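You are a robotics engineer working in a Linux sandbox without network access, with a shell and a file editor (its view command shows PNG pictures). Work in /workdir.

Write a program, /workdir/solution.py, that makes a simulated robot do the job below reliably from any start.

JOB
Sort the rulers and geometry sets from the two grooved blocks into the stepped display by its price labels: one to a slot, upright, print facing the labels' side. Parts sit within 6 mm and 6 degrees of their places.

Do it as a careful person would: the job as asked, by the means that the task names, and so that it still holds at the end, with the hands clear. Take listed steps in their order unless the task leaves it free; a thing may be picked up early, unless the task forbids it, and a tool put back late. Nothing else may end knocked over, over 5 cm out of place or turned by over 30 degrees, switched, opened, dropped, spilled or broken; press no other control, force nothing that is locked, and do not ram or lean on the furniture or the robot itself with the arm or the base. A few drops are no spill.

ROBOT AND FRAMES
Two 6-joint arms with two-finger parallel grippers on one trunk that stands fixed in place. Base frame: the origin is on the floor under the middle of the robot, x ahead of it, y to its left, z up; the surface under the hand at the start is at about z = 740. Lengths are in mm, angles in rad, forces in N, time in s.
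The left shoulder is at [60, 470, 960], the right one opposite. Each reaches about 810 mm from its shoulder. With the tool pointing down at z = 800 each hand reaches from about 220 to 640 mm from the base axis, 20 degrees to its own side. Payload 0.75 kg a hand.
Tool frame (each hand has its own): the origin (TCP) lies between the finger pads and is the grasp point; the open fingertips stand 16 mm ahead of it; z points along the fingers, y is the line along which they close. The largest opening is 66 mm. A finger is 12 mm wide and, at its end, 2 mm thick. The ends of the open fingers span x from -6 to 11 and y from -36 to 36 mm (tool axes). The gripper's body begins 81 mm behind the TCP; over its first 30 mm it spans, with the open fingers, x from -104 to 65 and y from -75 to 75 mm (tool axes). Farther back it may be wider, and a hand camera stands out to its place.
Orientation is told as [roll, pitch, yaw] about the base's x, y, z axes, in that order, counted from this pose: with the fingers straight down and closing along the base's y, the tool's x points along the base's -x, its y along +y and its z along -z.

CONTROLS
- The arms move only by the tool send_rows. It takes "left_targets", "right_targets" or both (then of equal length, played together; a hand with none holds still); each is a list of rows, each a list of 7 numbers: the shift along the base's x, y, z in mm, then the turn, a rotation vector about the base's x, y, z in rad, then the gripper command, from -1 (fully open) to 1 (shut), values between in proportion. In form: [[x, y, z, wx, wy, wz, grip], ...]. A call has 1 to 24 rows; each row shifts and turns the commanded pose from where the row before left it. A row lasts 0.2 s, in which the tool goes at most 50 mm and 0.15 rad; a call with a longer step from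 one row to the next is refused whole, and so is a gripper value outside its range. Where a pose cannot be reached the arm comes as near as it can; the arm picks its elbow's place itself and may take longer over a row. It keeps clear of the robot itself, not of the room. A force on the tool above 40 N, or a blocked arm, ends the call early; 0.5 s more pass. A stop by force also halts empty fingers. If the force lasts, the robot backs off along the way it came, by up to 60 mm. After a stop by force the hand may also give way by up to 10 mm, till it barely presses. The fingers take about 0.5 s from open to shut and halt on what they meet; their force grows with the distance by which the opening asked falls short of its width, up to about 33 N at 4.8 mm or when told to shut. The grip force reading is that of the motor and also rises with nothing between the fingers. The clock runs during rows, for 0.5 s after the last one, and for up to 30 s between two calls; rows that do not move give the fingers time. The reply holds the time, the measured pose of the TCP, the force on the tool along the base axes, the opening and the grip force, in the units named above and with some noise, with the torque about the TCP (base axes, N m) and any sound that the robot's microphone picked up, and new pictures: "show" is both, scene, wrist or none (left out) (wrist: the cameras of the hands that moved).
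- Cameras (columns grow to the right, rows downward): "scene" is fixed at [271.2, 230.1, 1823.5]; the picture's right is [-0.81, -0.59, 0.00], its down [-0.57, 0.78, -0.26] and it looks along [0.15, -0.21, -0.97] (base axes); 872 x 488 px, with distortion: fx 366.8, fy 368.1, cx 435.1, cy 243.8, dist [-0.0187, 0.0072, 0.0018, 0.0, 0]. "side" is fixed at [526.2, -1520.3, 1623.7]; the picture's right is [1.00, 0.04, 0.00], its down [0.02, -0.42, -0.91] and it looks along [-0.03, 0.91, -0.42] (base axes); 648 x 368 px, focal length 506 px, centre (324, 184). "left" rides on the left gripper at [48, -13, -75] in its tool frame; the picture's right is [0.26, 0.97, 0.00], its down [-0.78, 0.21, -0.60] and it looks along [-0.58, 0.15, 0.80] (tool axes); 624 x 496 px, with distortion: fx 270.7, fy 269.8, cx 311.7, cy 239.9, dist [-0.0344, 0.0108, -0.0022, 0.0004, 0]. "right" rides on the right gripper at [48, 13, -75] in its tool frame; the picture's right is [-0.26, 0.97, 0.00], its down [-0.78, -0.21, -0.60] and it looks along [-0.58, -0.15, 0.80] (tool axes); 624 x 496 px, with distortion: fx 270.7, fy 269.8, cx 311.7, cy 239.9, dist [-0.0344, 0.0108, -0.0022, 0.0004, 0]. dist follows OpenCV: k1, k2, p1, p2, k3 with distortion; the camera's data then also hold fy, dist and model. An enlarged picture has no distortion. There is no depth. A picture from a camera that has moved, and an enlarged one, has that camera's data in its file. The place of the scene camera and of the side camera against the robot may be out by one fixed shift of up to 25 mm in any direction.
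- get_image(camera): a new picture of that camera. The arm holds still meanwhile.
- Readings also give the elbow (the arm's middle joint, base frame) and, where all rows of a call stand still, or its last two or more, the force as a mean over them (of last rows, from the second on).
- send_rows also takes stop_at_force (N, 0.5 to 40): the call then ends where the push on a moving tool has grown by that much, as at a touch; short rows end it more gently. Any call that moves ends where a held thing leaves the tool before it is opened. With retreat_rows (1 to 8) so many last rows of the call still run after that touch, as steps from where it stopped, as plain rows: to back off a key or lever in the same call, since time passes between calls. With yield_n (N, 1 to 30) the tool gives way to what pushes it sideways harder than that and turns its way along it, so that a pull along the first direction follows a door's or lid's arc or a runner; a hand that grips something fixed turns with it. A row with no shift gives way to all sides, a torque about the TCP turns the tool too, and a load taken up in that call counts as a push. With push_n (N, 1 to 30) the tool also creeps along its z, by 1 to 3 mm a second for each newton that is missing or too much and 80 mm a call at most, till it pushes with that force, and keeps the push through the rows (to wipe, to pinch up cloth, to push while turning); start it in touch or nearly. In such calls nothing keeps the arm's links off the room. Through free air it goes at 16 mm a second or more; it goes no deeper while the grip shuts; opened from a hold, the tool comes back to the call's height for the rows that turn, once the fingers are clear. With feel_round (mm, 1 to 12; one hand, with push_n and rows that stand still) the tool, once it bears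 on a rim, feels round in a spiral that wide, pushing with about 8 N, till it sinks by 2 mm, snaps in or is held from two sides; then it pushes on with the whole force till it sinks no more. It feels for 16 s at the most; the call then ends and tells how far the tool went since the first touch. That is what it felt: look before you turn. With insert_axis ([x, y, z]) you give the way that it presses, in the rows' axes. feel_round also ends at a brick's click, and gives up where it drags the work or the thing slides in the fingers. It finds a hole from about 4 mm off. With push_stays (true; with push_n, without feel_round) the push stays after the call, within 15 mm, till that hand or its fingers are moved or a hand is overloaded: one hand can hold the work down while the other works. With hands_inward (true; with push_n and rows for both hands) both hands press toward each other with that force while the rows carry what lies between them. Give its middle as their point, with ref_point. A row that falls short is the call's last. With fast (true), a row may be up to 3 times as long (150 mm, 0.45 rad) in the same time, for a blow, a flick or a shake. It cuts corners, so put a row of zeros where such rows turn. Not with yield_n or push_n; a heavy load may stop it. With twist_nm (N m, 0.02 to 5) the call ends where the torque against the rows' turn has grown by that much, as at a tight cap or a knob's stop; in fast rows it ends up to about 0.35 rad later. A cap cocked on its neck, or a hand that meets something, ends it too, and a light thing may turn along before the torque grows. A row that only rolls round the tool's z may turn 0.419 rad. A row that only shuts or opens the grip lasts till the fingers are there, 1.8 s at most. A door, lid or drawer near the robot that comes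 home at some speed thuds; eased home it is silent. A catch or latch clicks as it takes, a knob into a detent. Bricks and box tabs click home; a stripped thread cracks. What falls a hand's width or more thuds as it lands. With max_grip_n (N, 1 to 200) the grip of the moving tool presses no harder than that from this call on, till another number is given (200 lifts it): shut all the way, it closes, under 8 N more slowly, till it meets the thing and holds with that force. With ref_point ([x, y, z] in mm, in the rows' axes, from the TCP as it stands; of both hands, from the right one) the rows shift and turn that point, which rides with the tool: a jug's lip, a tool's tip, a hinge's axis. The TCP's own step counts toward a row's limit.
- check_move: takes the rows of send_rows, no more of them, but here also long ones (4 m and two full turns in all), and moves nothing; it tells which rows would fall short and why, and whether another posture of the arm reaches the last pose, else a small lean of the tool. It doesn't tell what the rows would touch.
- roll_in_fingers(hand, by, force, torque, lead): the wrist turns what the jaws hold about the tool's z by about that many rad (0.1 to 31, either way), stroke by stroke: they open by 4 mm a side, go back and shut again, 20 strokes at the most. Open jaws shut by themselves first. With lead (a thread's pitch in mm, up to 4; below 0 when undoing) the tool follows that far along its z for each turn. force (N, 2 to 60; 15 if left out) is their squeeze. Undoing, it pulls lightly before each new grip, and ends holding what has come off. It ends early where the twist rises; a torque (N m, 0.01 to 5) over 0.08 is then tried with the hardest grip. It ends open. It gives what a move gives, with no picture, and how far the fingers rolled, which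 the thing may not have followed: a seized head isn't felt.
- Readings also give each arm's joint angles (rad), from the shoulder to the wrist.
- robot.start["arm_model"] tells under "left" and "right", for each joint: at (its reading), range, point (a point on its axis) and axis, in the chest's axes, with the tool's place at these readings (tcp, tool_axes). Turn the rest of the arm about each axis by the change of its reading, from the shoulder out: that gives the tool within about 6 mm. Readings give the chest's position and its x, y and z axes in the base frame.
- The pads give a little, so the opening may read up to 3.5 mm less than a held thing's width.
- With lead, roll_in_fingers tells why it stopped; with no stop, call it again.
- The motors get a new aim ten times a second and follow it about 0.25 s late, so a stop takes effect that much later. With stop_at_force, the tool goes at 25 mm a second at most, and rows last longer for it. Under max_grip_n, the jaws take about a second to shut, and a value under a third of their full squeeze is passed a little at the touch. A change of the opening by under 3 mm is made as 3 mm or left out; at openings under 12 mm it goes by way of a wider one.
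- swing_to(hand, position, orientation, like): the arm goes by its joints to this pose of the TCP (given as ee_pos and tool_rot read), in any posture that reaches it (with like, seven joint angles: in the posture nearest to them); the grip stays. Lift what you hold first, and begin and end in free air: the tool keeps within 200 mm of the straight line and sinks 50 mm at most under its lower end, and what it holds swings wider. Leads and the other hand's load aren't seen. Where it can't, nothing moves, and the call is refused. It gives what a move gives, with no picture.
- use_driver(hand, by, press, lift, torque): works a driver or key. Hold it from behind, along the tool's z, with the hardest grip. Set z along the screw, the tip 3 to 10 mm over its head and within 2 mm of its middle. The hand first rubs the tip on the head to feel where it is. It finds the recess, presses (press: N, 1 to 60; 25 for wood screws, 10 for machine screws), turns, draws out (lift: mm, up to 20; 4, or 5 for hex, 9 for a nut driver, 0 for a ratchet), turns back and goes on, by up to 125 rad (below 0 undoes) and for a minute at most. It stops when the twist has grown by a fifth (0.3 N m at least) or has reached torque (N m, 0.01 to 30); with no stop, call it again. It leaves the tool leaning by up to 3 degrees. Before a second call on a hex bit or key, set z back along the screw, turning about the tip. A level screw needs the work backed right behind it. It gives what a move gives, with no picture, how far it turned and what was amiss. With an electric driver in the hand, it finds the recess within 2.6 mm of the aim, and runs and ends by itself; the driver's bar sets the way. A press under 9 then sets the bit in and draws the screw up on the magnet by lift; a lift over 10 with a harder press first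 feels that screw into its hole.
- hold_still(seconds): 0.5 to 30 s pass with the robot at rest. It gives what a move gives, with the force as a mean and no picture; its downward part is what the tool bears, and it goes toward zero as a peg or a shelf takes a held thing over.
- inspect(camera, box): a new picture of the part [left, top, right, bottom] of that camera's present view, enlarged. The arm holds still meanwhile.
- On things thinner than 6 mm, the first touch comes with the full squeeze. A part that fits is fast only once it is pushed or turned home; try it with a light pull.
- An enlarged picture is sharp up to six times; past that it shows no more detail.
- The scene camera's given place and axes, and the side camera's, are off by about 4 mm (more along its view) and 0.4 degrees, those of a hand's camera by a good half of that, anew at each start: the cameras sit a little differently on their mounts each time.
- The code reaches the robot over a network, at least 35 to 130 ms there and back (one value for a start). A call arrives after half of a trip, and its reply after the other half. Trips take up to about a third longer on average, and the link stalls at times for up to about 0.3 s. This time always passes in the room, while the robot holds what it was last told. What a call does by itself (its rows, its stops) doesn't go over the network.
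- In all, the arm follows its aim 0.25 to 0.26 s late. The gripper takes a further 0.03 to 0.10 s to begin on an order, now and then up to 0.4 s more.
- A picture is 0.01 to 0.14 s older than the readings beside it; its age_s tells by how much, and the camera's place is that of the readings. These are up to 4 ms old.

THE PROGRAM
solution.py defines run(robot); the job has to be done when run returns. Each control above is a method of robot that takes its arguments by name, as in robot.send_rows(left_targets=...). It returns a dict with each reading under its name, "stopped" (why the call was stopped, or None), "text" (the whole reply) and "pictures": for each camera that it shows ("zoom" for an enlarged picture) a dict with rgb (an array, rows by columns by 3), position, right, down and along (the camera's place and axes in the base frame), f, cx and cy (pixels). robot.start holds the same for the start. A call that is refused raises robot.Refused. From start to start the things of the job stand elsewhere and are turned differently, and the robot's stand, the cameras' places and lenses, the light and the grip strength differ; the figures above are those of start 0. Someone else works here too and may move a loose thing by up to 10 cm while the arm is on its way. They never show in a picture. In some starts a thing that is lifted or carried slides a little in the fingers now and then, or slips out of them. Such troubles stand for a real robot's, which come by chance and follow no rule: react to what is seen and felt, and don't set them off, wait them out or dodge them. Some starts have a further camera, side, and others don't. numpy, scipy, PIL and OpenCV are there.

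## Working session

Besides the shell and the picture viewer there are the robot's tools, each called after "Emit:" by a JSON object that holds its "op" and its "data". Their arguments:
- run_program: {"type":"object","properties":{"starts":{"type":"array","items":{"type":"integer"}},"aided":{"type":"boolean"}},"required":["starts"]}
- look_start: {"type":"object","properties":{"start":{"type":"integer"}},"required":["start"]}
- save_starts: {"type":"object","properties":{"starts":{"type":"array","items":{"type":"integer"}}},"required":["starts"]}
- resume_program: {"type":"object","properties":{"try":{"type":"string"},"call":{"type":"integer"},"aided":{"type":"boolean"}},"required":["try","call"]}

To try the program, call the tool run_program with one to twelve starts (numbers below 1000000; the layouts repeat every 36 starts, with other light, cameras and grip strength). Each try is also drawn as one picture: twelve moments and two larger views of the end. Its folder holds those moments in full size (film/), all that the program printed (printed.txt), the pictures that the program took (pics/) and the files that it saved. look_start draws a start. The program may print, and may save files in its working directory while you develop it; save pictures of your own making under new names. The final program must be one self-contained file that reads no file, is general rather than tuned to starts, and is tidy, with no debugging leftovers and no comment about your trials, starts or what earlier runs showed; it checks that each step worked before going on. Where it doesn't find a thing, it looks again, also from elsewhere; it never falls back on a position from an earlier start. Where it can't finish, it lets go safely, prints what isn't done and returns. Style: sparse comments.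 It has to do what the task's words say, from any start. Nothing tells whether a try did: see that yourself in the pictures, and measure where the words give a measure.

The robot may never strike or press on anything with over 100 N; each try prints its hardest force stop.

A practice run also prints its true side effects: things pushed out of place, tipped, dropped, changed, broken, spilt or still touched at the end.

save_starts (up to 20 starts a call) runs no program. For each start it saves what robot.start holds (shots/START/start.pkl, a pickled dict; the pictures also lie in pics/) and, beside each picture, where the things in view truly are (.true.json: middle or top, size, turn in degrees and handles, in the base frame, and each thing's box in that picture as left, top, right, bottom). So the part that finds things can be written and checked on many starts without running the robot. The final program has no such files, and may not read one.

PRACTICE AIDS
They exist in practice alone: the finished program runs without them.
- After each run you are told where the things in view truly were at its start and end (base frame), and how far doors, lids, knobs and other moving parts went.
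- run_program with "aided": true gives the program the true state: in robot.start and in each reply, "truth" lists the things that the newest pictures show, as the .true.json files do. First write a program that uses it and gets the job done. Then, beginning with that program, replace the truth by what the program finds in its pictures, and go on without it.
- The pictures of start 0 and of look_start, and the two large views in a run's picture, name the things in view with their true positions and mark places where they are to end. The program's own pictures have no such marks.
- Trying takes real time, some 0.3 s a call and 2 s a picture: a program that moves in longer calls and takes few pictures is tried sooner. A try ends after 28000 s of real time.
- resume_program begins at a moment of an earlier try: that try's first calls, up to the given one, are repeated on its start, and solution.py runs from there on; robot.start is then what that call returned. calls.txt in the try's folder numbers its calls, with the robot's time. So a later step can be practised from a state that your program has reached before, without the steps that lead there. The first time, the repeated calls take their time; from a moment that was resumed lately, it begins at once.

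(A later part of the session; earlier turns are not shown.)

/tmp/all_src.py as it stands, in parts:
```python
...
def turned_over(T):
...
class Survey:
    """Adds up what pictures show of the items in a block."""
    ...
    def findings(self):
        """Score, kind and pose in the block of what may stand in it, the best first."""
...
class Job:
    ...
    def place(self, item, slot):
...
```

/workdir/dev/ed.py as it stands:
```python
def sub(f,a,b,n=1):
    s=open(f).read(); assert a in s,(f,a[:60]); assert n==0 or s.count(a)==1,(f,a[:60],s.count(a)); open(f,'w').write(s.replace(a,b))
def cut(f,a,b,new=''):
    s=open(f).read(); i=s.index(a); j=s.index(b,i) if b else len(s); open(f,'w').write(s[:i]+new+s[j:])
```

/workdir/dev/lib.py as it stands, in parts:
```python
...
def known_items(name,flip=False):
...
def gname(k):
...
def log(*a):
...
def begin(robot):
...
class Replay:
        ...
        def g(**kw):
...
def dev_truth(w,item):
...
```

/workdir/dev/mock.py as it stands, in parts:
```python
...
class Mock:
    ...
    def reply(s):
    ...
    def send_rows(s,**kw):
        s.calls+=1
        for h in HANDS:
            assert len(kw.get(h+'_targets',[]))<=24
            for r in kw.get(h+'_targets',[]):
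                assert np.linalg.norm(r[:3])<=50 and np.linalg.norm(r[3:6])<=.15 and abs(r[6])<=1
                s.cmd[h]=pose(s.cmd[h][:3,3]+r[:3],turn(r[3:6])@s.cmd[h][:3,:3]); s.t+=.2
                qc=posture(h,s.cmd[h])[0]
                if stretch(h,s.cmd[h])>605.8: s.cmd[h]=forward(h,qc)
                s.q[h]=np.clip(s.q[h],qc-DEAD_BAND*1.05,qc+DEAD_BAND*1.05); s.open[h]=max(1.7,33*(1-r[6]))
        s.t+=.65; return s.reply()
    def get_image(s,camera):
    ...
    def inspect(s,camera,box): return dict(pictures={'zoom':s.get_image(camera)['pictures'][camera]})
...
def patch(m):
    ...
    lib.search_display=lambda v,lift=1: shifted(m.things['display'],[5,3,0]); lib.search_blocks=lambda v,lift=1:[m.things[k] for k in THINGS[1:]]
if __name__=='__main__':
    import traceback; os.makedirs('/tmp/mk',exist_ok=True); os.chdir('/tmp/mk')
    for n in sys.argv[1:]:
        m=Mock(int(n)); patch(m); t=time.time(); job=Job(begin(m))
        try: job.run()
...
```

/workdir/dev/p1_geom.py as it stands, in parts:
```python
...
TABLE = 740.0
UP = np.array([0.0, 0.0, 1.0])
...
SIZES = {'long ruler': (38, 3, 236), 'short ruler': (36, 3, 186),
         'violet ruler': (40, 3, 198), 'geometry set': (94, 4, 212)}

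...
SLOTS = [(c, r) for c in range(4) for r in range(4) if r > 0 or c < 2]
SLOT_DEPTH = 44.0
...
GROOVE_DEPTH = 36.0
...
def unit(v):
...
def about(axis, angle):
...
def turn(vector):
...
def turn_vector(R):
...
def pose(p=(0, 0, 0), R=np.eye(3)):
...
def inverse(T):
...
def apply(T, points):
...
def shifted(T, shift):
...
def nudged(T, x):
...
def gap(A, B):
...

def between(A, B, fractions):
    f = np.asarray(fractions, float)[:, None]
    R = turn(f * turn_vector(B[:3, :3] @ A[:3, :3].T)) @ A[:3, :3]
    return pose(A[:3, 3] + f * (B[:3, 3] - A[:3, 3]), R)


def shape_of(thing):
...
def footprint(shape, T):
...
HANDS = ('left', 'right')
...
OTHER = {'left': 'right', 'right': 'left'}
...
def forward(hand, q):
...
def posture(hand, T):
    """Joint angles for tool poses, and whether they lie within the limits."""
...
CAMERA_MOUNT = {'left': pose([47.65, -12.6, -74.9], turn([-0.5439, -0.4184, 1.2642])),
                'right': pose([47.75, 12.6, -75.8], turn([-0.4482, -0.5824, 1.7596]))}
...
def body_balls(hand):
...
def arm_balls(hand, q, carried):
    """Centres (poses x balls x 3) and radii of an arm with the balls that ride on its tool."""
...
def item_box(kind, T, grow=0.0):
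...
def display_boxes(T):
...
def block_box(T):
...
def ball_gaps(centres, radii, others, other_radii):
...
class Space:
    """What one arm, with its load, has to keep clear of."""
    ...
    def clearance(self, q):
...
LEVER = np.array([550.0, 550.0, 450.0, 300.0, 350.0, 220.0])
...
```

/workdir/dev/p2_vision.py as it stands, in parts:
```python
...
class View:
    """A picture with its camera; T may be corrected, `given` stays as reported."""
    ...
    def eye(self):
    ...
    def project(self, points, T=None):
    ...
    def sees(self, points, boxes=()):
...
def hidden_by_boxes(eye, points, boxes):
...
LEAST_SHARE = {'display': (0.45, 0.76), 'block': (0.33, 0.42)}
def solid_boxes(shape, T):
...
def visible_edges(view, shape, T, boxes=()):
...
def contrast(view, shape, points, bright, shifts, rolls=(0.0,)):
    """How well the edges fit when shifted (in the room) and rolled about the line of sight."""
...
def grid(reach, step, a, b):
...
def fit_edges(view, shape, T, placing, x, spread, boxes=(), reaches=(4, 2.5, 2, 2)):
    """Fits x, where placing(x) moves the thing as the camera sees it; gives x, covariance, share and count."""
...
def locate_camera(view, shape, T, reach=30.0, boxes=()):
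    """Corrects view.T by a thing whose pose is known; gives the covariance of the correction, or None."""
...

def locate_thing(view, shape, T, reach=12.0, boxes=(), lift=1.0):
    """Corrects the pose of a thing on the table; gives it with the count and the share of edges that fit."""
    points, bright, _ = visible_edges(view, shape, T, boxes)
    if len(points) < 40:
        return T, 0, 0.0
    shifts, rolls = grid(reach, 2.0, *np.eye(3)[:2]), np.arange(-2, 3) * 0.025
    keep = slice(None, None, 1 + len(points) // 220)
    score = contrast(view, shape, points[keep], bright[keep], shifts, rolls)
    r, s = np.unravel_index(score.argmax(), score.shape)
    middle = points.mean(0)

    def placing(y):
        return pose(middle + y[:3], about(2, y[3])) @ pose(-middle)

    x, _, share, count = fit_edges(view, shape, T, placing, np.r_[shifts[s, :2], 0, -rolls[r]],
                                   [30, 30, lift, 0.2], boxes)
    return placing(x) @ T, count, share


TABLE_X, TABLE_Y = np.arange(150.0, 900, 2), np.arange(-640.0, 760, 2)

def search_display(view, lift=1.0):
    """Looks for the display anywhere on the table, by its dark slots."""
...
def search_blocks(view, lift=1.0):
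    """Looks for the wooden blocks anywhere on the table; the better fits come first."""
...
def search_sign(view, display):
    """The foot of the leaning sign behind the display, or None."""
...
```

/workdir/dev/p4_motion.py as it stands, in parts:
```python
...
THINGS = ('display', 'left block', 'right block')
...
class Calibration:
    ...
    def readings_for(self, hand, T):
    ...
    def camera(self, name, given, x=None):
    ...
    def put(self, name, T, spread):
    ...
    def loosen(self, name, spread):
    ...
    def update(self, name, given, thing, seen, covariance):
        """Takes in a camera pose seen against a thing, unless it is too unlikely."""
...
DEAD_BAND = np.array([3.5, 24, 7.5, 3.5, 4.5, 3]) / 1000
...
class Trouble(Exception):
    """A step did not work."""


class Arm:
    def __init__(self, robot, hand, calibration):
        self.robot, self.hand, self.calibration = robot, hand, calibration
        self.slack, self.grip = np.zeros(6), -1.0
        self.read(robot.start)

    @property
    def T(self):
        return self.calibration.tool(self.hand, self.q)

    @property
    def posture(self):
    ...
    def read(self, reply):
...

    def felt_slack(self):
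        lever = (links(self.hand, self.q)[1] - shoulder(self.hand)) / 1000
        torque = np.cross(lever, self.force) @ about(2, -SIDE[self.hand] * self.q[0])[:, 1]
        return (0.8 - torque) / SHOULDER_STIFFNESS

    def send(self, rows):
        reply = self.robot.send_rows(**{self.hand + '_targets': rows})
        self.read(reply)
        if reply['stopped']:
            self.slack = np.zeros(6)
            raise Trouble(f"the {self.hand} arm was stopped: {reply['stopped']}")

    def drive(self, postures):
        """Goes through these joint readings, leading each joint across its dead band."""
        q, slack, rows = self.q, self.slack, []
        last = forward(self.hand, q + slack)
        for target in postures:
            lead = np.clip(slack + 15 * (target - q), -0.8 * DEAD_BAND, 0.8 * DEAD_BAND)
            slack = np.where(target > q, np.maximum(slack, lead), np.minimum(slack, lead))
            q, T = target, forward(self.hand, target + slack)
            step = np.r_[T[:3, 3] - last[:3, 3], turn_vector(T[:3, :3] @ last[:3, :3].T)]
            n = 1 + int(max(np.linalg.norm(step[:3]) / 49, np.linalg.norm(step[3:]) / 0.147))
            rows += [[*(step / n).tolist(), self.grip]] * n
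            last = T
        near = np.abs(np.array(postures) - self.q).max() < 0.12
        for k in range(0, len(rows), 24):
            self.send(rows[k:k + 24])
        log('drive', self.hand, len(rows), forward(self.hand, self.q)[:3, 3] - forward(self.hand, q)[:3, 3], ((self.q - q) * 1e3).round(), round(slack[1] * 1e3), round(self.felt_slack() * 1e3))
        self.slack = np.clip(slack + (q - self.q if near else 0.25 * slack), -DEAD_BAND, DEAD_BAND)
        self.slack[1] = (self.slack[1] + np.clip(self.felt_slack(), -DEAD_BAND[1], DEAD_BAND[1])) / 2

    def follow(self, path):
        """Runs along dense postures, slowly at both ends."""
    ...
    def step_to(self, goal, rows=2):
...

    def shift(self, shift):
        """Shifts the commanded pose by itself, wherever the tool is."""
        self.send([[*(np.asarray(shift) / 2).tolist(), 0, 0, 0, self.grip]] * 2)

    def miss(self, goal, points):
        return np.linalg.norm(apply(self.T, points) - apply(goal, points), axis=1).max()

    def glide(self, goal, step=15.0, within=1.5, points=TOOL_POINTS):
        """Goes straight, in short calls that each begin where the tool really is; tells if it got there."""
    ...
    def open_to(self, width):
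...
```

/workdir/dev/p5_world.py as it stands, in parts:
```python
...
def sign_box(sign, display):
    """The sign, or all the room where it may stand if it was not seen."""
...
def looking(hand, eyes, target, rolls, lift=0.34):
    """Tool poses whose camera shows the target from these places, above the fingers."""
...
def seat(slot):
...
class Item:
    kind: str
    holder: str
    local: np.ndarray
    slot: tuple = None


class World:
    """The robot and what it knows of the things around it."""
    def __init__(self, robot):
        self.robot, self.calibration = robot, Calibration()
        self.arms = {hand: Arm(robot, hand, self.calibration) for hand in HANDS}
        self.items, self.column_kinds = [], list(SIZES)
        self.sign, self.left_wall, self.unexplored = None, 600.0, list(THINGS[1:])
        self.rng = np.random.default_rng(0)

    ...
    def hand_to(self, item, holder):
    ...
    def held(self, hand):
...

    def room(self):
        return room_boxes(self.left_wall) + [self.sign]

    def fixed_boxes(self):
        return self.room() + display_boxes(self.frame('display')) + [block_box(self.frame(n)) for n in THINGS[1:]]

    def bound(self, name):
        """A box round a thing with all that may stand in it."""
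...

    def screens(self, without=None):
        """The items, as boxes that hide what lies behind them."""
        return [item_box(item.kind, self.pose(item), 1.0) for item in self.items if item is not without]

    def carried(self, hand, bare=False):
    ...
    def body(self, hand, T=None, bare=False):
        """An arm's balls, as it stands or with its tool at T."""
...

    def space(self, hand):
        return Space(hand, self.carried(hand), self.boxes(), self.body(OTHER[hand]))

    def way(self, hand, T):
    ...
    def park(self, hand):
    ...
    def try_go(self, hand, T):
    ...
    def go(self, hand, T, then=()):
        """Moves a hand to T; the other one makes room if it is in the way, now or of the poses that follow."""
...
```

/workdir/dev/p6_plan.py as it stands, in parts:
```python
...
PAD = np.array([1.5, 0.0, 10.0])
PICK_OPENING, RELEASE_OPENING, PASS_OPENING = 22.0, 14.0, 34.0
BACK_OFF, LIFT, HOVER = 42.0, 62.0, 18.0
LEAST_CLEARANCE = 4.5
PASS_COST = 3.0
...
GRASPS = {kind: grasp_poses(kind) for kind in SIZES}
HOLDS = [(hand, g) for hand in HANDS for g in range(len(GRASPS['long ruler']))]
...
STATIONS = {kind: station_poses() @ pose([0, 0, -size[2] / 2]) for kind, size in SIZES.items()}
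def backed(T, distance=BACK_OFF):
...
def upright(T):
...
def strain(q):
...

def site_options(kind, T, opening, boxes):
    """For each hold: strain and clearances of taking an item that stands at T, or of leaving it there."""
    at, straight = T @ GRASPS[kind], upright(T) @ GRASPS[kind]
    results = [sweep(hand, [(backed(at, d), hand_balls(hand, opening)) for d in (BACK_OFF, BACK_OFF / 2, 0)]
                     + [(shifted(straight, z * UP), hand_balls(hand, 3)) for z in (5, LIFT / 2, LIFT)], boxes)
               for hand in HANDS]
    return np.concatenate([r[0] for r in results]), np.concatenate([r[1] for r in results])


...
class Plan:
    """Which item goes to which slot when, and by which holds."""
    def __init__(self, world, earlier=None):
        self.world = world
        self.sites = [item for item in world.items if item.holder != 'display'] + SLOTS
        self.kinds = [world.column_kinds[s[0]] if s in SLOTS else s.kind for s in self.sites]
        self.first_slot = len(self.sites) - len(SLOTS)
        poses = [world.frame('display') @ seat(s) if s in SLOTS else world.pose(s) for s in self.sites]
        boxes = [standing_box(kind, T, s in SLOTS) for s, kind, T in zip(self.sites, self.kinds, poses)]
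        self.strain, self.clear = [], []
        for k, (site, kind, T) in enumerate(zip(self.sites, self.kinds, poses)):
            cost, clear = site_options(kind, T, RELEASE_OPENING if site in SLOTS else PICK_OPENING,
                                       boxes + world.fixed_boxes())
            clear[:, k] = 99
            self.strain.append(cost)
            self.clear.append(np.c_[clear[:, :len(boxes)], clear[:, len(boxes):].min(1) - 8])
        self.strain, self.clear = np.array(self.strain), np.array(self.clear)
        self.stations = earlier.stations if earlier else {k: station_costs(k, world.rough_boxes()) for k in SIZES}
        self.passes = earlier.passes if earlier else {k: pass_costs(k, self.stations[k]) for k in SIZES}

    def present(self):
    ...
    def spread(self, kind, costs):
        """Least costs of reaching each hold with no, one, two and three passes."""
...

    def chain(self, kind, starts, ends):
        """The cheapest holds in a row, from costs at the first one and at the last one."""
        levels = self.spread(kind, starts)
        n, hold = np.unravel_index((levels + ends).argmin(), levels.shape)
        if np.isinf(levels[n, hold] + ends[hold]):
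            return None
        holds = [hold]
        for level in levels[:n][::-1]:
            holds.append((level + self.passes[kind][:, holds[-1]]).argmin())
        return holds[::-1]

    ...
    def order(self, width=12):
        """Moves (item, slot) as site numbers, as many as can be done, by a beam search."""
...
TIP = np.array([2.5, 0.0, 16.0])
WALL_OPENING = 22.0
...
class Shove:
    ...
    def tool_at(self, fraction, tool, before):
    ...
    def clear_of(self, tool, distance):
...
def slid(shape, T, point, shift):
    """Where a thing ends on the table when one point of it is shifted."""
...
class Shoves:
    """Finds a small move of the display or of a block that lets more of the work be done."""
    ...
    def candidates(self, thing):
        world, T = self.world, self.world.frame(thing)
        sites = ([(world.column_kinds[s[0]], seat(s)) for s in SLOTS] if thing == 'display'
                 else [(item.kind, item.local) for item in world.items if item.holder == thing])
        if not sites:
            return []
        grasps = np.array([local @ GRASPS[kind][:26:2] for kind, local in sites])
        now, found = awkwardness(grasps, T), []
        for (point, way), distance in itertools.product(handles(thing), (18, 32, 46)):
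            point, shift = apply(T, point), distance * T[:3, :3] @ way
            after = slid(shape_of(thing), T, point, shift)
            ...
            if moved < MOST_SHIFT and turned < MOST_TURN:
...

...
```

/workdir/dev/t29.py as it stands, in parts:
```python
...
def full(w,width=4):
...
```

```bash
cd /workdir/dev; cp p7_look.py /tmp/p7_old.py; cp p8_job.py /tmp/p8_old.py; python - <<'E'
from ed import *
# --- geometry
sub('p1_geom.py','''def between(A, B, fractions):''','''def step_between(A, B):
    return np.r_[B[:3, 3] - A[:3, 3], turn_vector(B[:3, :3] @ A[:3, :3].T)]


def between(A, B, fractions):''')
# --- vision
cut('p2_vision.py','def locate_thing(','TABLE_X, TABLE_Y','''def likeliest_shift(view, shape, points, bright, reach, rolls):
    shifts, keep = grid(reach, 2.0, *np.eye(3)[:2]), slice(None, None, 1 + len(points) // 220)
    score = contrast(view, shape, points[keep], bright[keep], shifts, rolls)
    r, s = np.unravel_index(score.argmax(), score.shape)
    return score.max(), shifts[s], rolls[r]


def locate_thing(view, shape, T, reach=12.0, boxes=(), lift=1.0):
    """Corrects the pose of a thing on the table; gives it with the count and the share of edges that fit."""
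    points, bright, _ = visible_edges(view, shape, T, boxes)
    if len(points) < 40:
        return T, 0, 0.0
    _, shift, roll = likeliest_shift(view, shape, points, bright, reach, np.arange(-2, 3) * 0.025)
    middle = points.mean(0)

    def placing(y):
        return pose(middle + y[:3], about(2, y[3])) @ pose(-middle)

    x, _, share, count = fit_edges(view, shape, T, placing, np.r_[shift[:2], 0, -roll], [30, 30, lift, 0.2], boxes)
    return placing(x) @ T, count, share


def seek_thing(view, shape, T, reach, riders):
    """Looks for a thing that may have been moved, with the boxes that ride on it; gives its pose or None."""
    guesses = []
    for shift, yaw in itertools.product(grid(reach, 45.0, *np.eye(3)[:2]), np.arange(-5, 6) * reach / 900):
        guess = shifted(T @ pose(R=about(2, yaw)), shift)
        boxes = [(guess @ inverse(T) @ B, half) for B, half in riders]
        points, bright, _ = visible_edges(view, shape, guess, boxes)
        if len(points) > 60:
            score, shift, _ = likeliest_shift(view, shape, points, bright, 24, np.array([-0.025, 0.025]))
            guesses.append((score, shifted(guess, shift), [(shifted(B, shift), half) for B, half in boxes]))
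    fits = [locate_thing(view, shape, guess, 6, boxes) for _, guess, boxes in sorted(guesses, key=lambda g: -g[0])[:8]]
    T, count, share = max(fits, key=lambda f: f[1] * f[2], default=(T, 0, 0))
    return T if count > 50 and share > LEAST_SHARE[shape][1] else None


''')
# --- motion
sub('p4_motion.py','''        self.slack, self.grip = np.zeros(6), -1.0
''','''        self.slack, self.grip, self.partner = np.zeros(6), -1.0, None
''')
sub('p4_motion.py','''    def felt_slack(self):''','''    def rest(self, reply):
        """An arm at rest creeps toward its command."""
        command = self.q + self.slack
        self.read(reply)
        self.slack = np.clip(command - self.q, -DEAD_BAND, DEAD_BAND)

    def felt_slack(self):''')
sub('p4_motion.py','''        self.read(reply)
        if reply['stopped']:
''','''        self.read(reply)
        self.partner.rest(reply)
        if reply['stopped']:
            log('STOPPED', reply['text'][:400])
''')
sub('p4_motion.py','''            step = np.r_[T[:3, 3] - last[:3, 3], turn_vector(T[:3, :3] @ last[:3, :3].T)]
            n = 1 + int(max(np.linalg.norm(step[:3]) / 49, np.linalg.norm(step[3:]) / 0.147))
            rows += [[*(step / n).tolist(), self.grip]] * n
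''','''            rows += self.rows_for(step_between(last, T))
''')
sub('p4_motion.py','''    def drive(self, postures):''','''    def rows_for(self, step, least=1):
        n = least + int(max(np.linalg.norm(step[:3]) / 49, np.linalg.norm(step[3:]) / 0.147))
        return [[*(step / n).tolist(), self.grip]] * n

    def drive(self, postures):''')
cut('p4_motion.py','    def shift(self, shift):','    def miss(','''    def shift(self, step):
        """Shifts and turns the commanded pose by itself, wherever the tool is."""
        self.send(self.rows_for(np.asarray(step, float), 2))

    def haul(self, goal):
        """Moves against a load: the command leads the tool as far as that takes, and is eased at the end."""
        start, lead = self.T, step_between(forward(self.hand, self.q), forward(self.hand, self.q + self.slack))
        way = step_between(start, goal)[:3]
        for _ in range(30):
            before = self.T
            done = step_between(start, before)[:3] @ way / (way @ way)
            log('haul', round(done, 2), lead * [1, 1, 1, 1e3, 1e3, 1e3], self.force)
            if done > 1 - 2 / np.linalg.norm(way) or np.linalg.norm(lead[:3]) > 55:
                break
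            step = step_between(before, between(start, goal, [min(done + 6 / np.linalg.norm(way), 1.02)])[0])
            self.shift(step)
            lead += step - step_between(before, self.T)
        self.shift(-lead)
        self.slack = np.zeros(6)

''')
# --- world
sub('p5_world.py','''        self.items, self.column_kinds = [], list(SIZES)
''','''        for hand, arm in self.arms.items():
            arm.partner = self.arms[OTHER[hand]]
        self.items, self.column_kinds = [], list(SIZES)
''')
sub('p5_world.py','''    def screens(self, without=None):
        """The items, as boxes that hide what lies behind them."""
        return [item_box(item.kind, self.pose(item), 1.0) for item in self.items if item is not without]
''','''    def screens(self, wanted=lambda item: True):
        """The items, as boxes that hide what lies behind them."""
        return [item_box(item.kind, self.pose(item), 1.0) for item in self.items if wanted(item)]
''')
sub('p5_world.py','''    def fixed_boxes(self):
        return self.room() + display_boxes(self.frame('display')) + [block_box(self.frame(n)) for n in THINGS[1:]]
''','''    def solids(self):
        return [solid for name in THINGS for solid in solid_boxes(shape_of(name), self.frame(name))]

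    def fixed_boxes(self):
        return self.room() + self.solids()
''')
sub('p5_world.py','''    def space(self, hand):
        return Space(hand, self.carried(hand), self.boxes(), self.body(OTHER[hand]))
''','''    def space(self, hand, coming=()):
        """The room for an arm, also beside the coming tool poses of the other one."""
        bodies = [self.body(OTHER[hand], T) for T in (None, *coming)]
        return Space(hand, self.carried(hand), self.boxes(), tuple(np.concatenate(part) for part in zip(*bodies)))
''')
sub('p5_world.py','''    slot: tuple = None
''','''    slot: tuple = None
    trust: float = 0.02
''')
# --- plan
sub('p6_plan.py','''def site_options(kind, T, opening, boxes):
    """For each hold: strain and clearances of taking an item that stands at T, or of leaving it there."""
    at, straight = T @ GRASPS[kind], upright(T) @ GRASPS[kind]
''','''def site_options(grasps, T, opening, boxes):
    """For each hand and grasp: strain and clearances of taking an item that stands at T, or of leaving it there."""
    at, straight = T @ grasps, upright(T) @ grasps
''')
sub('p6_plan.py','''            cost, clear = site_options(kind, T, RELEASE''','''            cost, clear = site_options(GRASPS[kind], T, RELEASE''')
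sub('p6_plan.py','''    def chain(self, kind, starts, ends):
        """The cheapest holds in a row, from costs at the first one and at the last one."""
        levels = self.spread(kind, starts)
        n, hold = np.unravel_index((levels + ends).argmin(), levels.shape)
        if np.isinf(levels[n, hold] + ends[hold]):
            return None
''','''    def chain(self, kind, starts, ends, least_passes=0):
        """The cheapest holds in a row, from costs at the first one and at the last one."""
        levels = self.spread(kind, starts)
        totals = np.where(np.arange(len(levels))[:, None] < least_passes, np.inf, levels + ends)
        n, hold = np.unravel_index(totals.argmin(), totals.shape)
        if np.isinf(totals[n, hold]):
            return None
''')
sub('p6_plan.py','''        self.strain, self.clear = [], []
''','''        self.homes = [('display', seat(s)) if s in SLOTS else (s.holder, s.local) for s in self.sites]
        self.strain, self.clear = [], []
''')
sub('p6_plan.py',"[world.frame('display') @ seat(s) if s in SLOTS else world.pose(s) for s in self.sites]","[world.frame(thing) @ local for thing, local in self.homes]")
s=open('p6_plan.py').read(); l="        self.homes = [('display', seat(s)) if s in SLOTS else (s.holder, s.local) for s in self.sites]\n"
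s=s.replace(l,'').replace("        poses = [world.frame(thing)",l+"        poses = [world.frame(thing)"); open('p6_plan.py','w').write(s)
sub('p6_plan.py','(18, 32, 46)','(18, 32, 46, 60)')
E
cat > p7_look.py <<'E'
# ---------------------------------------------------------------- looking

CAMERAS = ('scene', *HANDS)
FAINT, PLAIN = 0.06, 0.09
POOR_FIT, SURE_FIT = 0.17, 0.45


def corners(T, half):
    return apply(T, np.array(list(itertools.product((-1, 1), repeat=3))) * half)


def face_points(kind, T, margin=0.0):
    width, _, height = SIZES[kind]
    return apply(T, [[x * (width / 2 + margin), 0, z] for x in (-1, 0, 1)
                     for z in np.linspace(-margin, height + margin, 8)])


def apart(sights, taken, most):
    return np.min([np.full(len(sights), most)] + [np.linalg.norm(sights - s, axis=1) for s in taken], 0)


class Eyes:
    """Takes pictures and keeps the world's things and the calibration up to date with them."""

    def __init__(self, world):
        self.world, self.robot, self.calibration = world, world.robot, world.calibration
        self.lenses = {name: View(world.robot.start['pictures'][name]) for name in CAMERAS}

    def imagined(self, camera, T=None):
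        """The view of a camera without a picture; of a hand's camera also with the tool at T."""
        world, view = self.world, copy.copy(self.lenses[camera])
        bodies = [world.body(hand, T if hand == camera else None, bare=True) for hand in HANDS]
        if camera in HANDS:
            q = world.arms[camera].q if T is None else self.calibration.readings_for(camera, T)
            view.given = forward(camera, q) @ CAMERA_MOUNT[camera]
        view.T = self.calibration.camera(camera, view.given)
        view.balls = tuple(np.concatenate(part) for part in zip(*bodies))
        return view

    def photograph(self, camera, points=None):
        """A picture, enlarged on these points where that pays."""
        whole = self.imagined(camera)
        low, high = np.zeros(2), whole.size
        if points is not None:
            pixels = whole.project(points)
            size = whole.size * np.clip(((np.ptp(pixels, axis=0) + 12) / whole.size).max(), 1 / 5, 1)
            low = np.clip((pixels.min(0) + pixels.max(0) - size) / 2, 0, whole.size - size)
            high = low + size
        if high[0] - low[0] > 0.85 * whole.size[0]:
            picture = self.robot.get_image(camera=camera)['pictures'][camera]
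        else:
            picture = self.robot.inspect(camera=camera, box=[int(v) for v in (*low, *high)])['pictures']['zoom']
        view = View(picture, whole.balls)
        view.camera, view.T = camera, self.calibration.camera(camera, view.given)
        return view

    def match(self, view, thing):
        """Finds a thing in a view near where it is expected, and learns from that."""
        view.T = self.calibration.camera(view.camera, view.given)
        doubt, T = self.calibration.doubt(view.camera, view.given, thing), self.world.frame(thing)
        covariance = locate_camera(view, shape_of(thing), T, np.clip(3 * doubt, 6, 90), self.world.screens())
        seen = inverse(T) @ view.T
        matched = covariance is not None and self.calibration.update(view.camera, view.given, thing, seen, covariance)
        view.T = self.world.frame(thing) @ seen if matched else self.calibration.camera(view.camera, view.given)
        log('match', view.camera, thing, matched, round(doubt, 1), getattr(view, 'share', None), round(getattr(self.calibration, 'surprise', 0)))
        return matched

    def observe(self, camera, thing):
        margin = min(3 * self.calibration.doubt(camera, self.imagined(camera).given, thing), 60)
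        half = np.r_[np.abs(footprint(shape_of(thing), np.eye(4))[0, :2]), 45]
        return self.match(self.photograph(camera, corners(self.world.frame(thing) @ pose(45 * UP), half + margin)), thing)

    def edge_count(self, view, thing):
        return len(visible_edges(view, shape_of(thing), self.world.frame(thing), self.world.screens())[0])

    def confirm(self, thing, first):
        """Checks, with the cameras as they stand, that a thing is still in its place."""
        cameras = [c for c in sorted(CAMERAS, key=lambda c: c != first) if self.edge_count(self.imagined(c), thing) > 85]
        log('confirm', thing, cameras)
        if cameras and not any(self.observe(camera, thing) for camera in cameras):
            raise Moved(thing)

    def viewpoints(self, hand, target, distances, elevations, count=1500, coming=()):
        """Free tool poses from which the hand's camera shows the target, and how far the arm is from them."""
        rng = self.world.rng
        around, up = rng.uniform(0, 2 * np.pi, count), rng.uniform(*elevations, count)
        ways = np.c_[np.cos(up) * np.cos(around), np.cos(up) * np.sin(around), np.sin(up)]
        T = looking(hand, target + ways * rng.uniform(*distances, (count, 1)), target,
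                    rng.normal(size=count) * 1.2, rng.uniform(0.15, 0.45, count))
        q, ok = posture(hand, T)
        ok &= strain(q) < 0.6
        if ok.any():
            ok[ok] = self.world.space(hand, coming).clearance(q[ok]) > 38
        return T[ok], np.linalg.norm((q[ok] - self.world.arms[hand].posture) * LEVER, axis=1)

    def go_to_best(self, hand, poses, scores):
        return any(self.world.try_go(hand, poses[k]) for k in np.argsort(-np.array(scores))[:4])

    def overviews(self, targets):
        """Whole pictures: from the fixed camera first, then from the free hands, held high."""
        yield self.photograph('scene')
        for target in targets:
            hand = HANDS[int(target[1] < 0)]
            hand = OTHER[hand] if self.world.held(hand) else hand
            poses, travel = self.viewpoints(hand, np.array(target), (480, 620), (0.8, 1.4))
            if self.go_to_best(hand, poses, -travel):
                yield self.photograph(hand)
                self.world.park(hand)

    def map_table(self):
        world, display, blocks = self.world, None, []
        for hand, arm in world.arms.items():
            if arm.T[2, 3] < 1095:
                rise = shifted(arm.T, np.linspace(0, 1105 - arm.T[2, 3], 12)[:, None] * UP)
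                arm.follow(posture(hand, rise)[0])
        for hand in HANDS:
            world.park(hand)
        for view in self.overviews([(500, y, TABLE) for y in (50, 350, -300, -50, 450, -400)]):
            display = search_display(view, 15.0) if display is None else display
            blocks += [T for T in search_blocks(view, 15.0) if all(gap(T, other)[0] > 150 for other in blocks)]
            if display is not None and len(blocks) > 1:
                break
        else:
            raise Trouble('the display and the two blocks were not found')
        for thing, T in zip(THINGS, [display] + sorted(blocks[:2], key=lambda T: -T[1, 3])):
            self.calibration.put(thing, T, 20)
        for thing in THINGS:
            self.observe('scene', thing)
        world.sign = sign_box(search_sign(self.photograph('scene'), display), display)
        world.left_wall = max(600, world.frame('left block')[1, 3] + 235)

    def calibrate(self, hand, thing='display', enough=1.6, most=9):
        """Looks at a thing from postures in which it is least well known."""
        for _ in range(most):
            poses, travel = self.viewpoints(hand, apply(self.world.frame(thing), 60 * UP), (230, 460), (0.45, 1.45))
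            views = [self.imagined(hand, T) for T in poses[:60]]
            doubt = np.array([self.calibration.doubt(hand, view.given, thing) for view in views])
            counts = np.array([self.edge_count(view, thing) for view in views])
            log('calibrate', hand, len(poses), doubt.max(initial=0).round(1))
            if doubt.max(initial=0) < enough:
                return
            score = np.log(np.minimum(doubt, 10)) + np.minimum(counts, 300) / 150 - travel[:60] / 1500
            if self.go_to_best(hand, poses, score):
                self.observe(hand, thing)

    def relocate(self, thing, reach):
        """Finds a thing that has moved."""
        world, T = self.world, self.world.frame(thing)
        for view in self.overviews([T[:3, 3]] * 3):
            found = seek_thing(view, shape_of(thing), T, reach, world.screens(lambda item: item.holder == thing))
            if found is not None:
                break
        else:
            raise Trouble(f'the {thing} was not found again')
        log('RELOCATED', thing, step_between(T, found) * [1, 1, 1, 57.3, 57.3, 57.3])
        self.calibration.put(thing, found, 4)
        self.match(view, thing)
        hand = HANDS[int(found[1, 3] < 0)]
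        self.calibrate(OTHER[hand] if world.held(hand) else hand, thing, 1.8, 3)

    def study(self, hand, thing, count, survey):
        """Adds pictures of a block to its survey, from sides as far apart as can be had."""
        frame, outline = self.world.frame(thing), corners(*self.world.bound(thing))
        target = apply(frame, 135 * UP)
        for _ in range(count):
            poses, travel = self.viewpoints(hand, target, (300, 650), (0.05, 0.95), 4000)
            sights = unit((poses @ CAMERA_MOUNT[hand])[:, :3, 3] - target)
            scores = 3 * apart(sights, survey.sights, 0.7) + 2 * np.minimum(np.abs(sights @ frame[:3, 1]), 0.75)
            best = np.argsort(travel / 3000 - scores)[:40]
            shown = np.array([self.imagined(hand, T).sees(outline, [self.world.sign]).mean() for T in poses[best]])
            if self.go_to_best(hand, poses[best], scores[best] - travel[best] / 3000 + 3 * shown):
                view = self.photograph(hand, outline)
                if not self.match(view, thing):
                    self.confirm(thing, 'scene')
                survey.add(view, self.world.frame(thing))

    def survey(self):
        """Finds the items that stand in the blocks: as many of each kind as still have a slot."""
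        world, blocks = self.world, THINGS[1:]
        world.items = [item for item in world.items if item.holder not in blocks]
        world.unexplored, surveys = list(blocks), {block: Survey() for block in blocks}
        for block in blocks:
            view = self.photograph('scene', corners(*world.bound(block)))
            if self.match(view, block):
                surveys[block].add(view, world.frame(block))
        for own in (6, 3, 3):
            for hand in HANDS:
                self.study(hand, hand + ' block', own, surveys[hand + ' block'])
                self.study(hand, OTHER[hand] + ' block', 2, surveys[OTHER[hand] + ' block'])
                world.park(hand)
            found, wanted = [], world.missing_kinds()
            for score, kind, local, block in sorted(((*f, block) for block in blocks for f in surveys[block].findings()),
                                                    key=lambda f: -f[0]):
                log('finding', block, kind, round(score, 2), local[:3, 3], local[1, 1:3])
                if kind in wanted and score > FAINT:
                    wanted.remove(kind)
                    found.append((score, Item(kind, block, local)))
            if not wanted and all(score > PLAIN for score, _ in found):
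                break
        world.items += [item for _, item in found]
        world.unexplored = []

    def face(self, hand, item, taken=(), coming=()):
        """Brings a hand's camera before an item's face, away from the sights already taken; gives the sight."""
        world, T = self.world, self.world.pose(item)
        points = face_points(item.kind, T)
        middle, others = points.mean(0), world.screens(lambda other: other is not item)
        poses, travel = self.viewpoints(hand, middle, (190, 560), (-0.3, 1.2), 6000, coming)
        sights = (poses @ CAMERA_MOUNT[hand])[:, :3, 3] - middle
        far, sights = np.linalg.norm(sights, axis=1), unit(sights)
        scores = 4 * np.minimum(np.abs(sights @ T[:3, 1]), 0.8) + 4 * apart(sights, taken, 0.45) - travel / 3500 - far / 1000
        best = np.argsort(-scores)[:100]
        for k in best:
            view = self.imagined(hand, poses[k])
            scores[k] += 5 * view.sees(points, others + world.solids()).mean()
            scores[k] -= hidden_by_boxes(view.eye, 1.5 * points - 0.5 * view.eye, others).mean()
            scores[k] += 0.7 * min(self.edge_count(view, 'display'), 140) / 140 if len(coming) else 0
        if not self.go_to_best(hand, poses[best], scores[best]):
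            return None
        sight = unit(self.imagined(hand).eye - middle)
        log('face', hand, len(poses), round(sight @ T[:3, 1], 2), round(self.imagined(hand).sees(points, others).mean(), 2))
        return sight

    def portrait(self, camera, item, margin=20.0):
        return self.photograph(camera, face_points(item.kind, self.world.pose(item), margin))

    def refit(self, item, both_ways=False):
        """Corrects a held item's place in the fingers by one picture; gives the fit and how far the foot moved."""
        view, before = self.portrait(OTHER[item.holder], item), self.world.pose(item)
        pivot = apply(inverse(item.local), PAD) * [1, 0, 1]
        T, score = fit_print(view, item.kind, before, pivot)
        if both_ways:
            mirrored, rival = fit_print(view, item.kind, turned_over(before), pivot * [-1, 1, 1])
            log('facing', round(score, 2), round(rival, 2), round(item.trust, 2))
            item.trust += score - rival if max(score, rival) > POOR_FIT else 0
            if item.trust < 0:
                T, score, item.trust = mirrored, rival, -item.trust
        log('refit', item.kind, round(score, 2), (inverse(before) @ T)[[0, 2], 3], round(57.3 * gap(before, T)[1], 1))
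        if score > POOR_FIT:
            item.local = inverse(self.world.frame(item.holder)) @ T
        dev_truth(self.world, item)
        return score, gap(before, T)[0]

    def measure(self, item, thing=None, coming=()):
        """Finds how a held item sits in the fingers, with the other hand's camera, till that is beyond doubt."""
        watcher, taken, scores = OTHER[item.holder], [], []
        for _ in range(4):
            taken += [sight for sight in [self.face(watcher, item, taken, coming)] if sight is not None]
            if thing:
                self.confirm(thing, watcher)
            score, moved = self.refit(item, both_ways=item.trust < 0.15)
            scores.append(score)
            if item.trust > 0.04 and (score > SURE_FIT or (score > POOR_FIT and moved < 4)):
                return
        if max(scores) < POOR_FIT:
            raise Unseen(f'the {item.kind} is not seen in the {item.holder} hand')

    def stands(self, item, watcher):
        """Checks that an item stands where it was put."""
        T, taken = self.world.pose(item), []
        for _ in range(3):
            seen, score = fit_print(self.portrait(watcher, item), item.kind, T, np.zeros(3), 8, 0.06)
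            log('stands', round(score, 2), (inverse(T) @ seen)[[0, 2], 3], round(57.3 * gap(seen, T)[1], 1))
            if score > 0.7 * POOR_FIT and gap(seen, T)[0] < 7:
                return True
            taken += [sight for sight in [self.face(watcher, item, taken)] if sight is not None]
        return False


E
cat > p8_job.py <<'E'
# ---------------------------------------------------------------- the job

PLAY = np.array([2.8, 2.3])
AIMS = grid(6, 0.5, *np.eye(3)[:2])[:, :2]


def chance_to_fit(aim):
    """For each error of the foot's place: how likely the foot enters when it is aimed so."""
    return (1 / (1 + np.exp((np.abs(aim[..., None, :] - AIMS) - PLAY) / 0.4))).prod(-1)


class Insertion:
    """Puts a held item into a slot or a groove."""

    def __init__(self, eyes, item, thing, seated):
        self.eyes, self.world, self.item, self.thing = eyes, eyes.world, item, thing
        self.arm, self.seated = self.world.arms[item.holder], seated
        self.depth = SLOT_DEPTH if thing == 'display' else GROOVE_DEPTH

    def foot(self):
        """Where the item's foot is, from the mouth."""
        return (inverse(self.world.frame(self.thing) @ self.seated) @ self.world.pose(self.item))[:3, 3] - self.depth * UP

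    def over(self, height, aim=(0, 0)):
        """The tool's pose with the item's foot at this height over the mouth."""
        return self.world.frame(self.thing) @ self.seated @ pose([*aim, self.depth + height]) @ inverse(self.item.local)

    def workable(self):
        """Whether the hand, as it holds the item, has reach and room there."""
        cost, clear = site_options(inverse(self.item.local)[None], self.world.frame(self.thing) @ self.seated,
                                   RELEASE_OPENING, self.world.boxes())
        k = HANDS.index(self.arm.hand)
        return np.isfinite(cost[k]) and clear[k].min() > LEAST_CLEARANCE - 3

    def sink(self, goal, step, aim):
        """Lowers the foot to a height; gives the place where it met something before that, if it did."""
        arm, pressed, touch = self.arm, 0.0, None
        for _ in range(20):
            foot = self.foot()
            log('foot', foot, round(pressed, 1))
            if foot[2] < goal + 2 or pressed > 1.3 * step:
                break
            down = min(step, foot[2] - goal)
            gain = 0 if -4 < foot[2] < 4 else 0.6
            arm.step_to(between(shifted(arm.T, -down * UP), self.over(foot[2] - down, aim), [gain])[0])
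            lost = down - foot[2] + self.foot()[2]
            if lost > 0.4 * down and foot[2] < 8:
                pressed, touch = pressed + lost, foot if touch is None else touch
            else:
                pressed, touch = 0.0, None
        if pressed:
            arm.shift([0, 0, pressed, 0, 0, 0])
        return None if self.foot()[2] < goal + 3 else self.foot() if touch is None else touch

    def attempt(self, aim):
        """Lowers the item all the way, and tells whether it went in."""
        arm = self.arm
        arm.glide(self.over(10, aim), 7, 1.5, apply(self.item.local, [[0, 0, 0]]))
        if self.sink(-7, 4, aim) is None:
            self.eyes.refit(self.item)
            if self.foot()[2] < -2 and gap(arm.T, self.over(-7))[1] < 0.07:
                self.sink(2.5 - self.depth, 8, aim)
                self.eyes.refit(self.item)
                self.sink(2.5 - self.depth, 5, aim) if self.foot()[2] < 25 - self.depth else None
                if self.foot()[2] < 9 - self.depth:
                    return True
        log('MISSED', self.foot(), aim)
        self.draw_out()
        self.eyes.refit(self.item)
        return False

    def draw_out(self):
        self.arm.glide(shifted(self.arm.T, max(HOVER - self.foot()[2], 0) * UP), 11, 4)

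    def approach(self):
        self.world.go(self.arm.hand, self.over(HOVER), [self.over(-self.depth), backed(self.over(-self.depth))])
        self.eyes.measure(self.item, self.thing, [self.over(-self.depth), backed(self.over(-self.depth))])

    def insert(self):
        """Tells whether the item went in; it stops early where the hold has become a bad one."""
        belief = np.exp(-0.5 * (AIMS ** 2).sum(1) / 1.5 ** 2)
        for _ in range(6):
            if not self.workable():
                return False
            aim = AIMS[(chance_to_fit(AIMS) @ belief).argmax()]
            self.arm.glide(self.over(HOVER - 3, aim), 10, 4, apply(self.item.local, [[0, 0, 0], [0, 0, 150]]))
            if self.attempt(aim):
                return True
            belief *= 1.15 - chance_to_fit(aim)
        return False


class Job:
    def __init__(self, robot):
        self.world = World(robot)
        self.eyes = Eyes(self.world)
        self.plan, self.moves, self.origins, self.shoves_left = None, [], {}, 8

    def explore(self):
        self.eyes.map_table()
        for hand in HANDS:
            self.eyes.calibrate(hand)
            self.world.park(hand)
        self.origins = {thing: self.world.frame(thing) for thing in THINGS}

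    def shove(self, shove):
        world, thing, arm = self.world, shove.thing, self.world.arms[shove.hand]
        log('SHOVE', thing, shove.hand, shove.point, shove.shift, step_between(world.frame(thing), shove.after) * [1, 1, 1, 57.3, 57.3, 57.3])
        before = world.frame(thing)
        arm.open_to(WALL_OPENING if thing == 'display' else 0)
        world.go(shove.hand, shove.clear_of(shove.tool, 35), [shove.tool, shove.tool_at(1, shove.tool, before)])
        arm.glide(shove.clear_of(shove.tool, 22))
        self.eyes.confirm(thing, shove.hand)
        drift = world.frame(thing) @ inverse(before)
        arm.glide(drift @ shove.clear_of(shove.tool, 12), 8, 1)
        arm.glide(drift @ shove.tool, 6)
        if thing == 'display':
            arm.open_to(0)
            log('wall', arm.opening)
        if thing != 'display' or 11 < arm.opening < 20:
            arm.haul(drift @ shove.tool_at(1, shove.tool, before))
        point, tip = apply(drift, shove.point), apply(arm.T, TIP)
        world.calibration.put(thing, slid(shape_of(thing), world.frame(thing), point, (tip - point) * [1, 1, 0]), 10)
        if thing == 'display':
            arm.open_to(WALL_OPENING)
        arm.glide(shove.clear_of(arm.T, 40), 14, 5)
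        world.park(shove.hand)
        self.eyes.relocate(thing, 22.5)

    def make_plan(self):
        """Orders the work; things that are too far for it are moved a little first."""
        while True:
            self.plan = Plan(self.world)
            self.moves = self.plan.order()
            log('PLAN', len(self.moves), self.plan.first_slot)
            if len(self.moves) == self.plan.first_slot or not self.shoves_left:
                return
            shove = Shoves(self.plan, self.origins).best(len(self.moves))
            if shove is None:
                return
            self.shoves_left -= 1
            self.shove(shove)

    def grip(self, arm, item):
        arm.open_to(0)
        log('grip', arm.hand, item.kind, arm.opening)
        if arm.opening > 6 or (arm.opening < 0.8 and item.kind != 'violet ruler'):
            arm.open_to(PICK_OPENING)
            arm.glide(backed(arm.T), 14, 5)
            raise Missed(f'the {item.kind} is not between the fingers')
        self.world.hand_to(item, arm.hand)
        # The pads centre the item and square it up.
        pad = apply(inverse(item.local), PAD) * [1, 0, 1]
        normal = item.local[:3, 1] * np.sign(item.local[1, 1])
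        R = turn(np.cross(normal, [0, 1, 0])) @ item.local[:3, :3]
        item.local = pose(PAD - R @ pad, R)

    def pick(self, item, hold):
        world, (hand, g), block = self.world, HOLDS[hold], item.holder
        arm, grasp = world.arms[hand], GRASPS[item.kind][g]
        arm.open_to(PICK_OPENING)
        world.go(hand, backed(world.pose(item) @ grasp), [world.pose(item) @ grasp])
        arm.glide(backed(world.pose(item) @ grasp, 34))
        self.eyes.confirm(block, hand)
        standing = world.pose(item)
        log('arrived', arm.glide(standing @ grasp, 11))
        self.grip(arm, item)
        straight = upright(standing) @ inverse(item.local)
        arm.glide(shifted(straight, 8 * UP), 8, 3)
        arm.glide(shifted(straight, LIFT * UP), 13, 3)
        world.calibration.loosen(block, 0.7)

    def station(self, item, holds):
        """The handiest place in free air to pass an item from one hold to another."""
        stations, costs = STATIONS[item.kind], self.plan.stations[item.kind][holds].sum(0)
        (giving, _), (taking, g) = HOLDS[holds[0]], HOLDS[holds[1]]
        qs = {}
        for hand, grasp in ((giving, inverse(item.local)), (taking, GRASPS[item.kind][g])):
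            qs[hand], ok = posture(hand, stations @ grasp)
            travel = np.linalg.norm((qs[hand] - self.world.arms[hand].posture) * LEVER, axis=1)
            costs = costs + np.where(ok, travel / 3000, np.inf)
        costs = costs + 0.3 * (1 - stations[:, 2, 2]) + self.world.rng.uniform(0, 0.15, len(costs))
        for k in np.argsort(costs)[:np.isfinite(costs).sum()]:
            (a, ra), (b, rb) = (arm_balls(hand, q[k], body_balls(hand)) for hand, q in qs.items())
            if ball_gaps(a, ra, b[0], rb)[0] > 20:
                return stations[k]
        raise Trouble('there is no free place to pass the item on')

    def hand_over(self, item, old, new):
        world, (giving, _), (taking, g) = self.world, HOLDS[old], HOLDS[new]
        giver, taker, grasp = world.arms[giving], world.arms[taking], GRASPS[item.kind][g]
        world.go(giving, self.station(item, [old, new]) @ inverse(item.local))
        self.eyes.measure(item)
        if self.hold_of(item) != old:
            return
        taker.open_to(PASS_OPENING)
        if not world.try_go(taking, backed(world.pose(item) @ grasp, BACK_OFF + 15)):
            raise Trouble(f'the {taking} arm has no free way')
        taker.glide(backed(world.pose(item) @ grasp, 38), 15, 3)
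        taker.glide(backed(world.pose(item) @ grasp, 12), 14, 3)
        log('arrived', taker.glide(world.pose(item) @ grasp, 14, 1.0))
        self.grip(taker, item)
        giver.open_to(PASS_OPENING)
        giver.glide(backed(giver.T, BACK_OFF + 15), 20, 6)

    @staticmethod
    def hold_of(item):
        """The hold that comes nearest to how an item is held."""
        off = [np.dot(gap(grasp, inverse(item.local)), [1, 100]) for grasp in GRASPS[item.kind]]
        return HOLDS.index((item.holder, int(np.argmin(off))))

    def deliver(self, item, site):
        """Brings a held item to a site, passing it from hand to hand where its hold does not suit."""
        world, plan = self.world, self.plan
        thing, local = plan.homes[site]
        seated = local if thing == 'display' else upright(local)
        for _ in range(8):
            hold, ends = self.hold_of(item), plan.costs(plan.present())[site]
            insertion = Insertion(self.eyes, item, thing, seated)
            starts = np.where(np.arange(len(HOLDS)) == hold, 0, np.inf)
            holds = plan.chain(item.kind, starts, ends, 0 if insertion.workable() else 1)
            if holds is None:
                break
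            log('CHAIN', [gname(h) for h in holds])
            if len(holds) > 1:
                self.hand_over(item, *holds[:2])
                continue
            insertion.approach()
            if insertion.insert():
                return self.release(item, thing, local, plan.sites[site] if thing == 'display' else None)
            plan.strain[site, hold] += 4 * PASS_COST if insertion.workable() else 0
        raise Trouble(f'the {item.kind} cannot be put in its place')

    def release(self, item, thing, local, slot):
        arm = self.world.arms[item.holder]
        arm.open_to(RELEASE_OPENING)
        item.holder, item.local, item.slot = thing, local, slot
        arm.glide(backed(arm.T), 14, 4)
        self.world.calibration.loosen(thing, 0.7)
        if not self.eyes.stands(item, OTHER[arm.hand]):
            print(f'a {item.kind} was put in the {thing}, but is not seen standing there')

    def carry_on(self):
        """Does the next move; tells whether there was one."""
        if self.world.unexplored:
            self.eyes.survey()
        if self.plan is None:
            self.make_plan()
        if not self.moves:
            return False
        plan, (i, j) = self.plan, self.moves[0]
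        item = plan.sites[i]
        if item.holder not in HANDS:
            costs = plan.costs(plan.present())
            holds = plan.chain(item.kind, costs[i], costs[j])
            log('MOVE', item.kind, i, plan.sites[j], [gname(h) for h in holds])
            self.pick(item, holds[0])
        self.deliver(item, j)
        self.moves.pop(0)
        return True

    def run(self):
        self.explore()
        while self.carry_on():
            pass
        for hand in HANDS:
            self.world.park(hand)
E
python - <<'E'
from ed import *
sub('p4_motion.py','''    """A step did not work."""
''','''    """A step did not work."""


class Moved(Trouble):
    """A thing is not where it was."""


class Missed(Trouble):
    """The fingers shut on nothing."""


class Unseen(Trouble):
    """The item is not seen in the hand."""
''')
sub('p5_world.py','''    def room(self):''','''    def missing_kinds(self):
        """One entry for each slot that no known item is there for."""
        kinds = [self.column_kinds[column] for column, _ in SLOTS]
        for item in self.items:
            kinds.remove(item.kind)
        return kinds

    def room(self):''')
sub('mock.py','''if __name__''','''    J=m.job; 
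    def fit_print(view,kind,T,pivot,*a):
        it=min(J.world.items,key=lambda i:gap(J.world.pose(i),T)[0]); bad=gap(J.world.pose(it),T)[1]>2
        return nudged(T,m.rng.normal(size=6)*[.4,0,.4,0,.002,0]),.4-.1*bad
    lib.fit_print=fit_print
    def add(s,view,block): s.sights.append(unit(view.eye-apply(block,135*UP))); s.name=min(THINGS[1:],key=lambda n:gap(J.world.frame(n),block)[0])
    Survey.add=add; Survey.findings=lambda s:[(.3,i.kind,i.local) for i in known_items(s.name)]
    def seek(view,shape,T,reach,riders):
        n=min(THINGS,key=lambda n:gap(m.things[n],T)[0]); m.things[n]=T; return T
    lib.seek_thing=seek
if __name__''')
sub('mock.py',"m=Mock(int(n)); patch(m); t=time.time(); job=Job(begin(m))","m=Mock(int(n)); t=time.time(); job=m.job=Job(begin(m)); patch(m)")
sub('mock.py',"s.open[h]=max(1.7,33*(1-r[6]))","s.open[h]=max(16 if s.job.shoves_left<8 and not s.job.plan.first_slot==len(s.job.moves) else 1.7,33*(1-r[6]))")
E
(python mock.py 4 0 >/tmp/o1 2>&1 & cd /workdir/dev; sed 's#/tmp/mk#/tmp/mk2#g' mock.py > mock_b.py; python mock_b.py 6 >/tmp/o2 2>&1; wait); tail -n 12 /tmp/o1 /tmp/o2
```

```text
==> /tmp/o1 <==
4 placed 14 sim 1209 calls 624 pics 123 cpu 32
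0 TROUBLE the long ruler is not between the fingers ['<module>', 'run', 'carry_on', 'pick', 'grip']
0 placed 1 sim 313 calls 111 pics 41 cpu 12

==> /tmp/o2 <==
6 TROUBLE the geometry set is not between the fingers ['<module>', 'run', 'carry_on', 'pick', 'grip']
6 placed 1 sim 401 calls 143 pics 48 cpu 34
```

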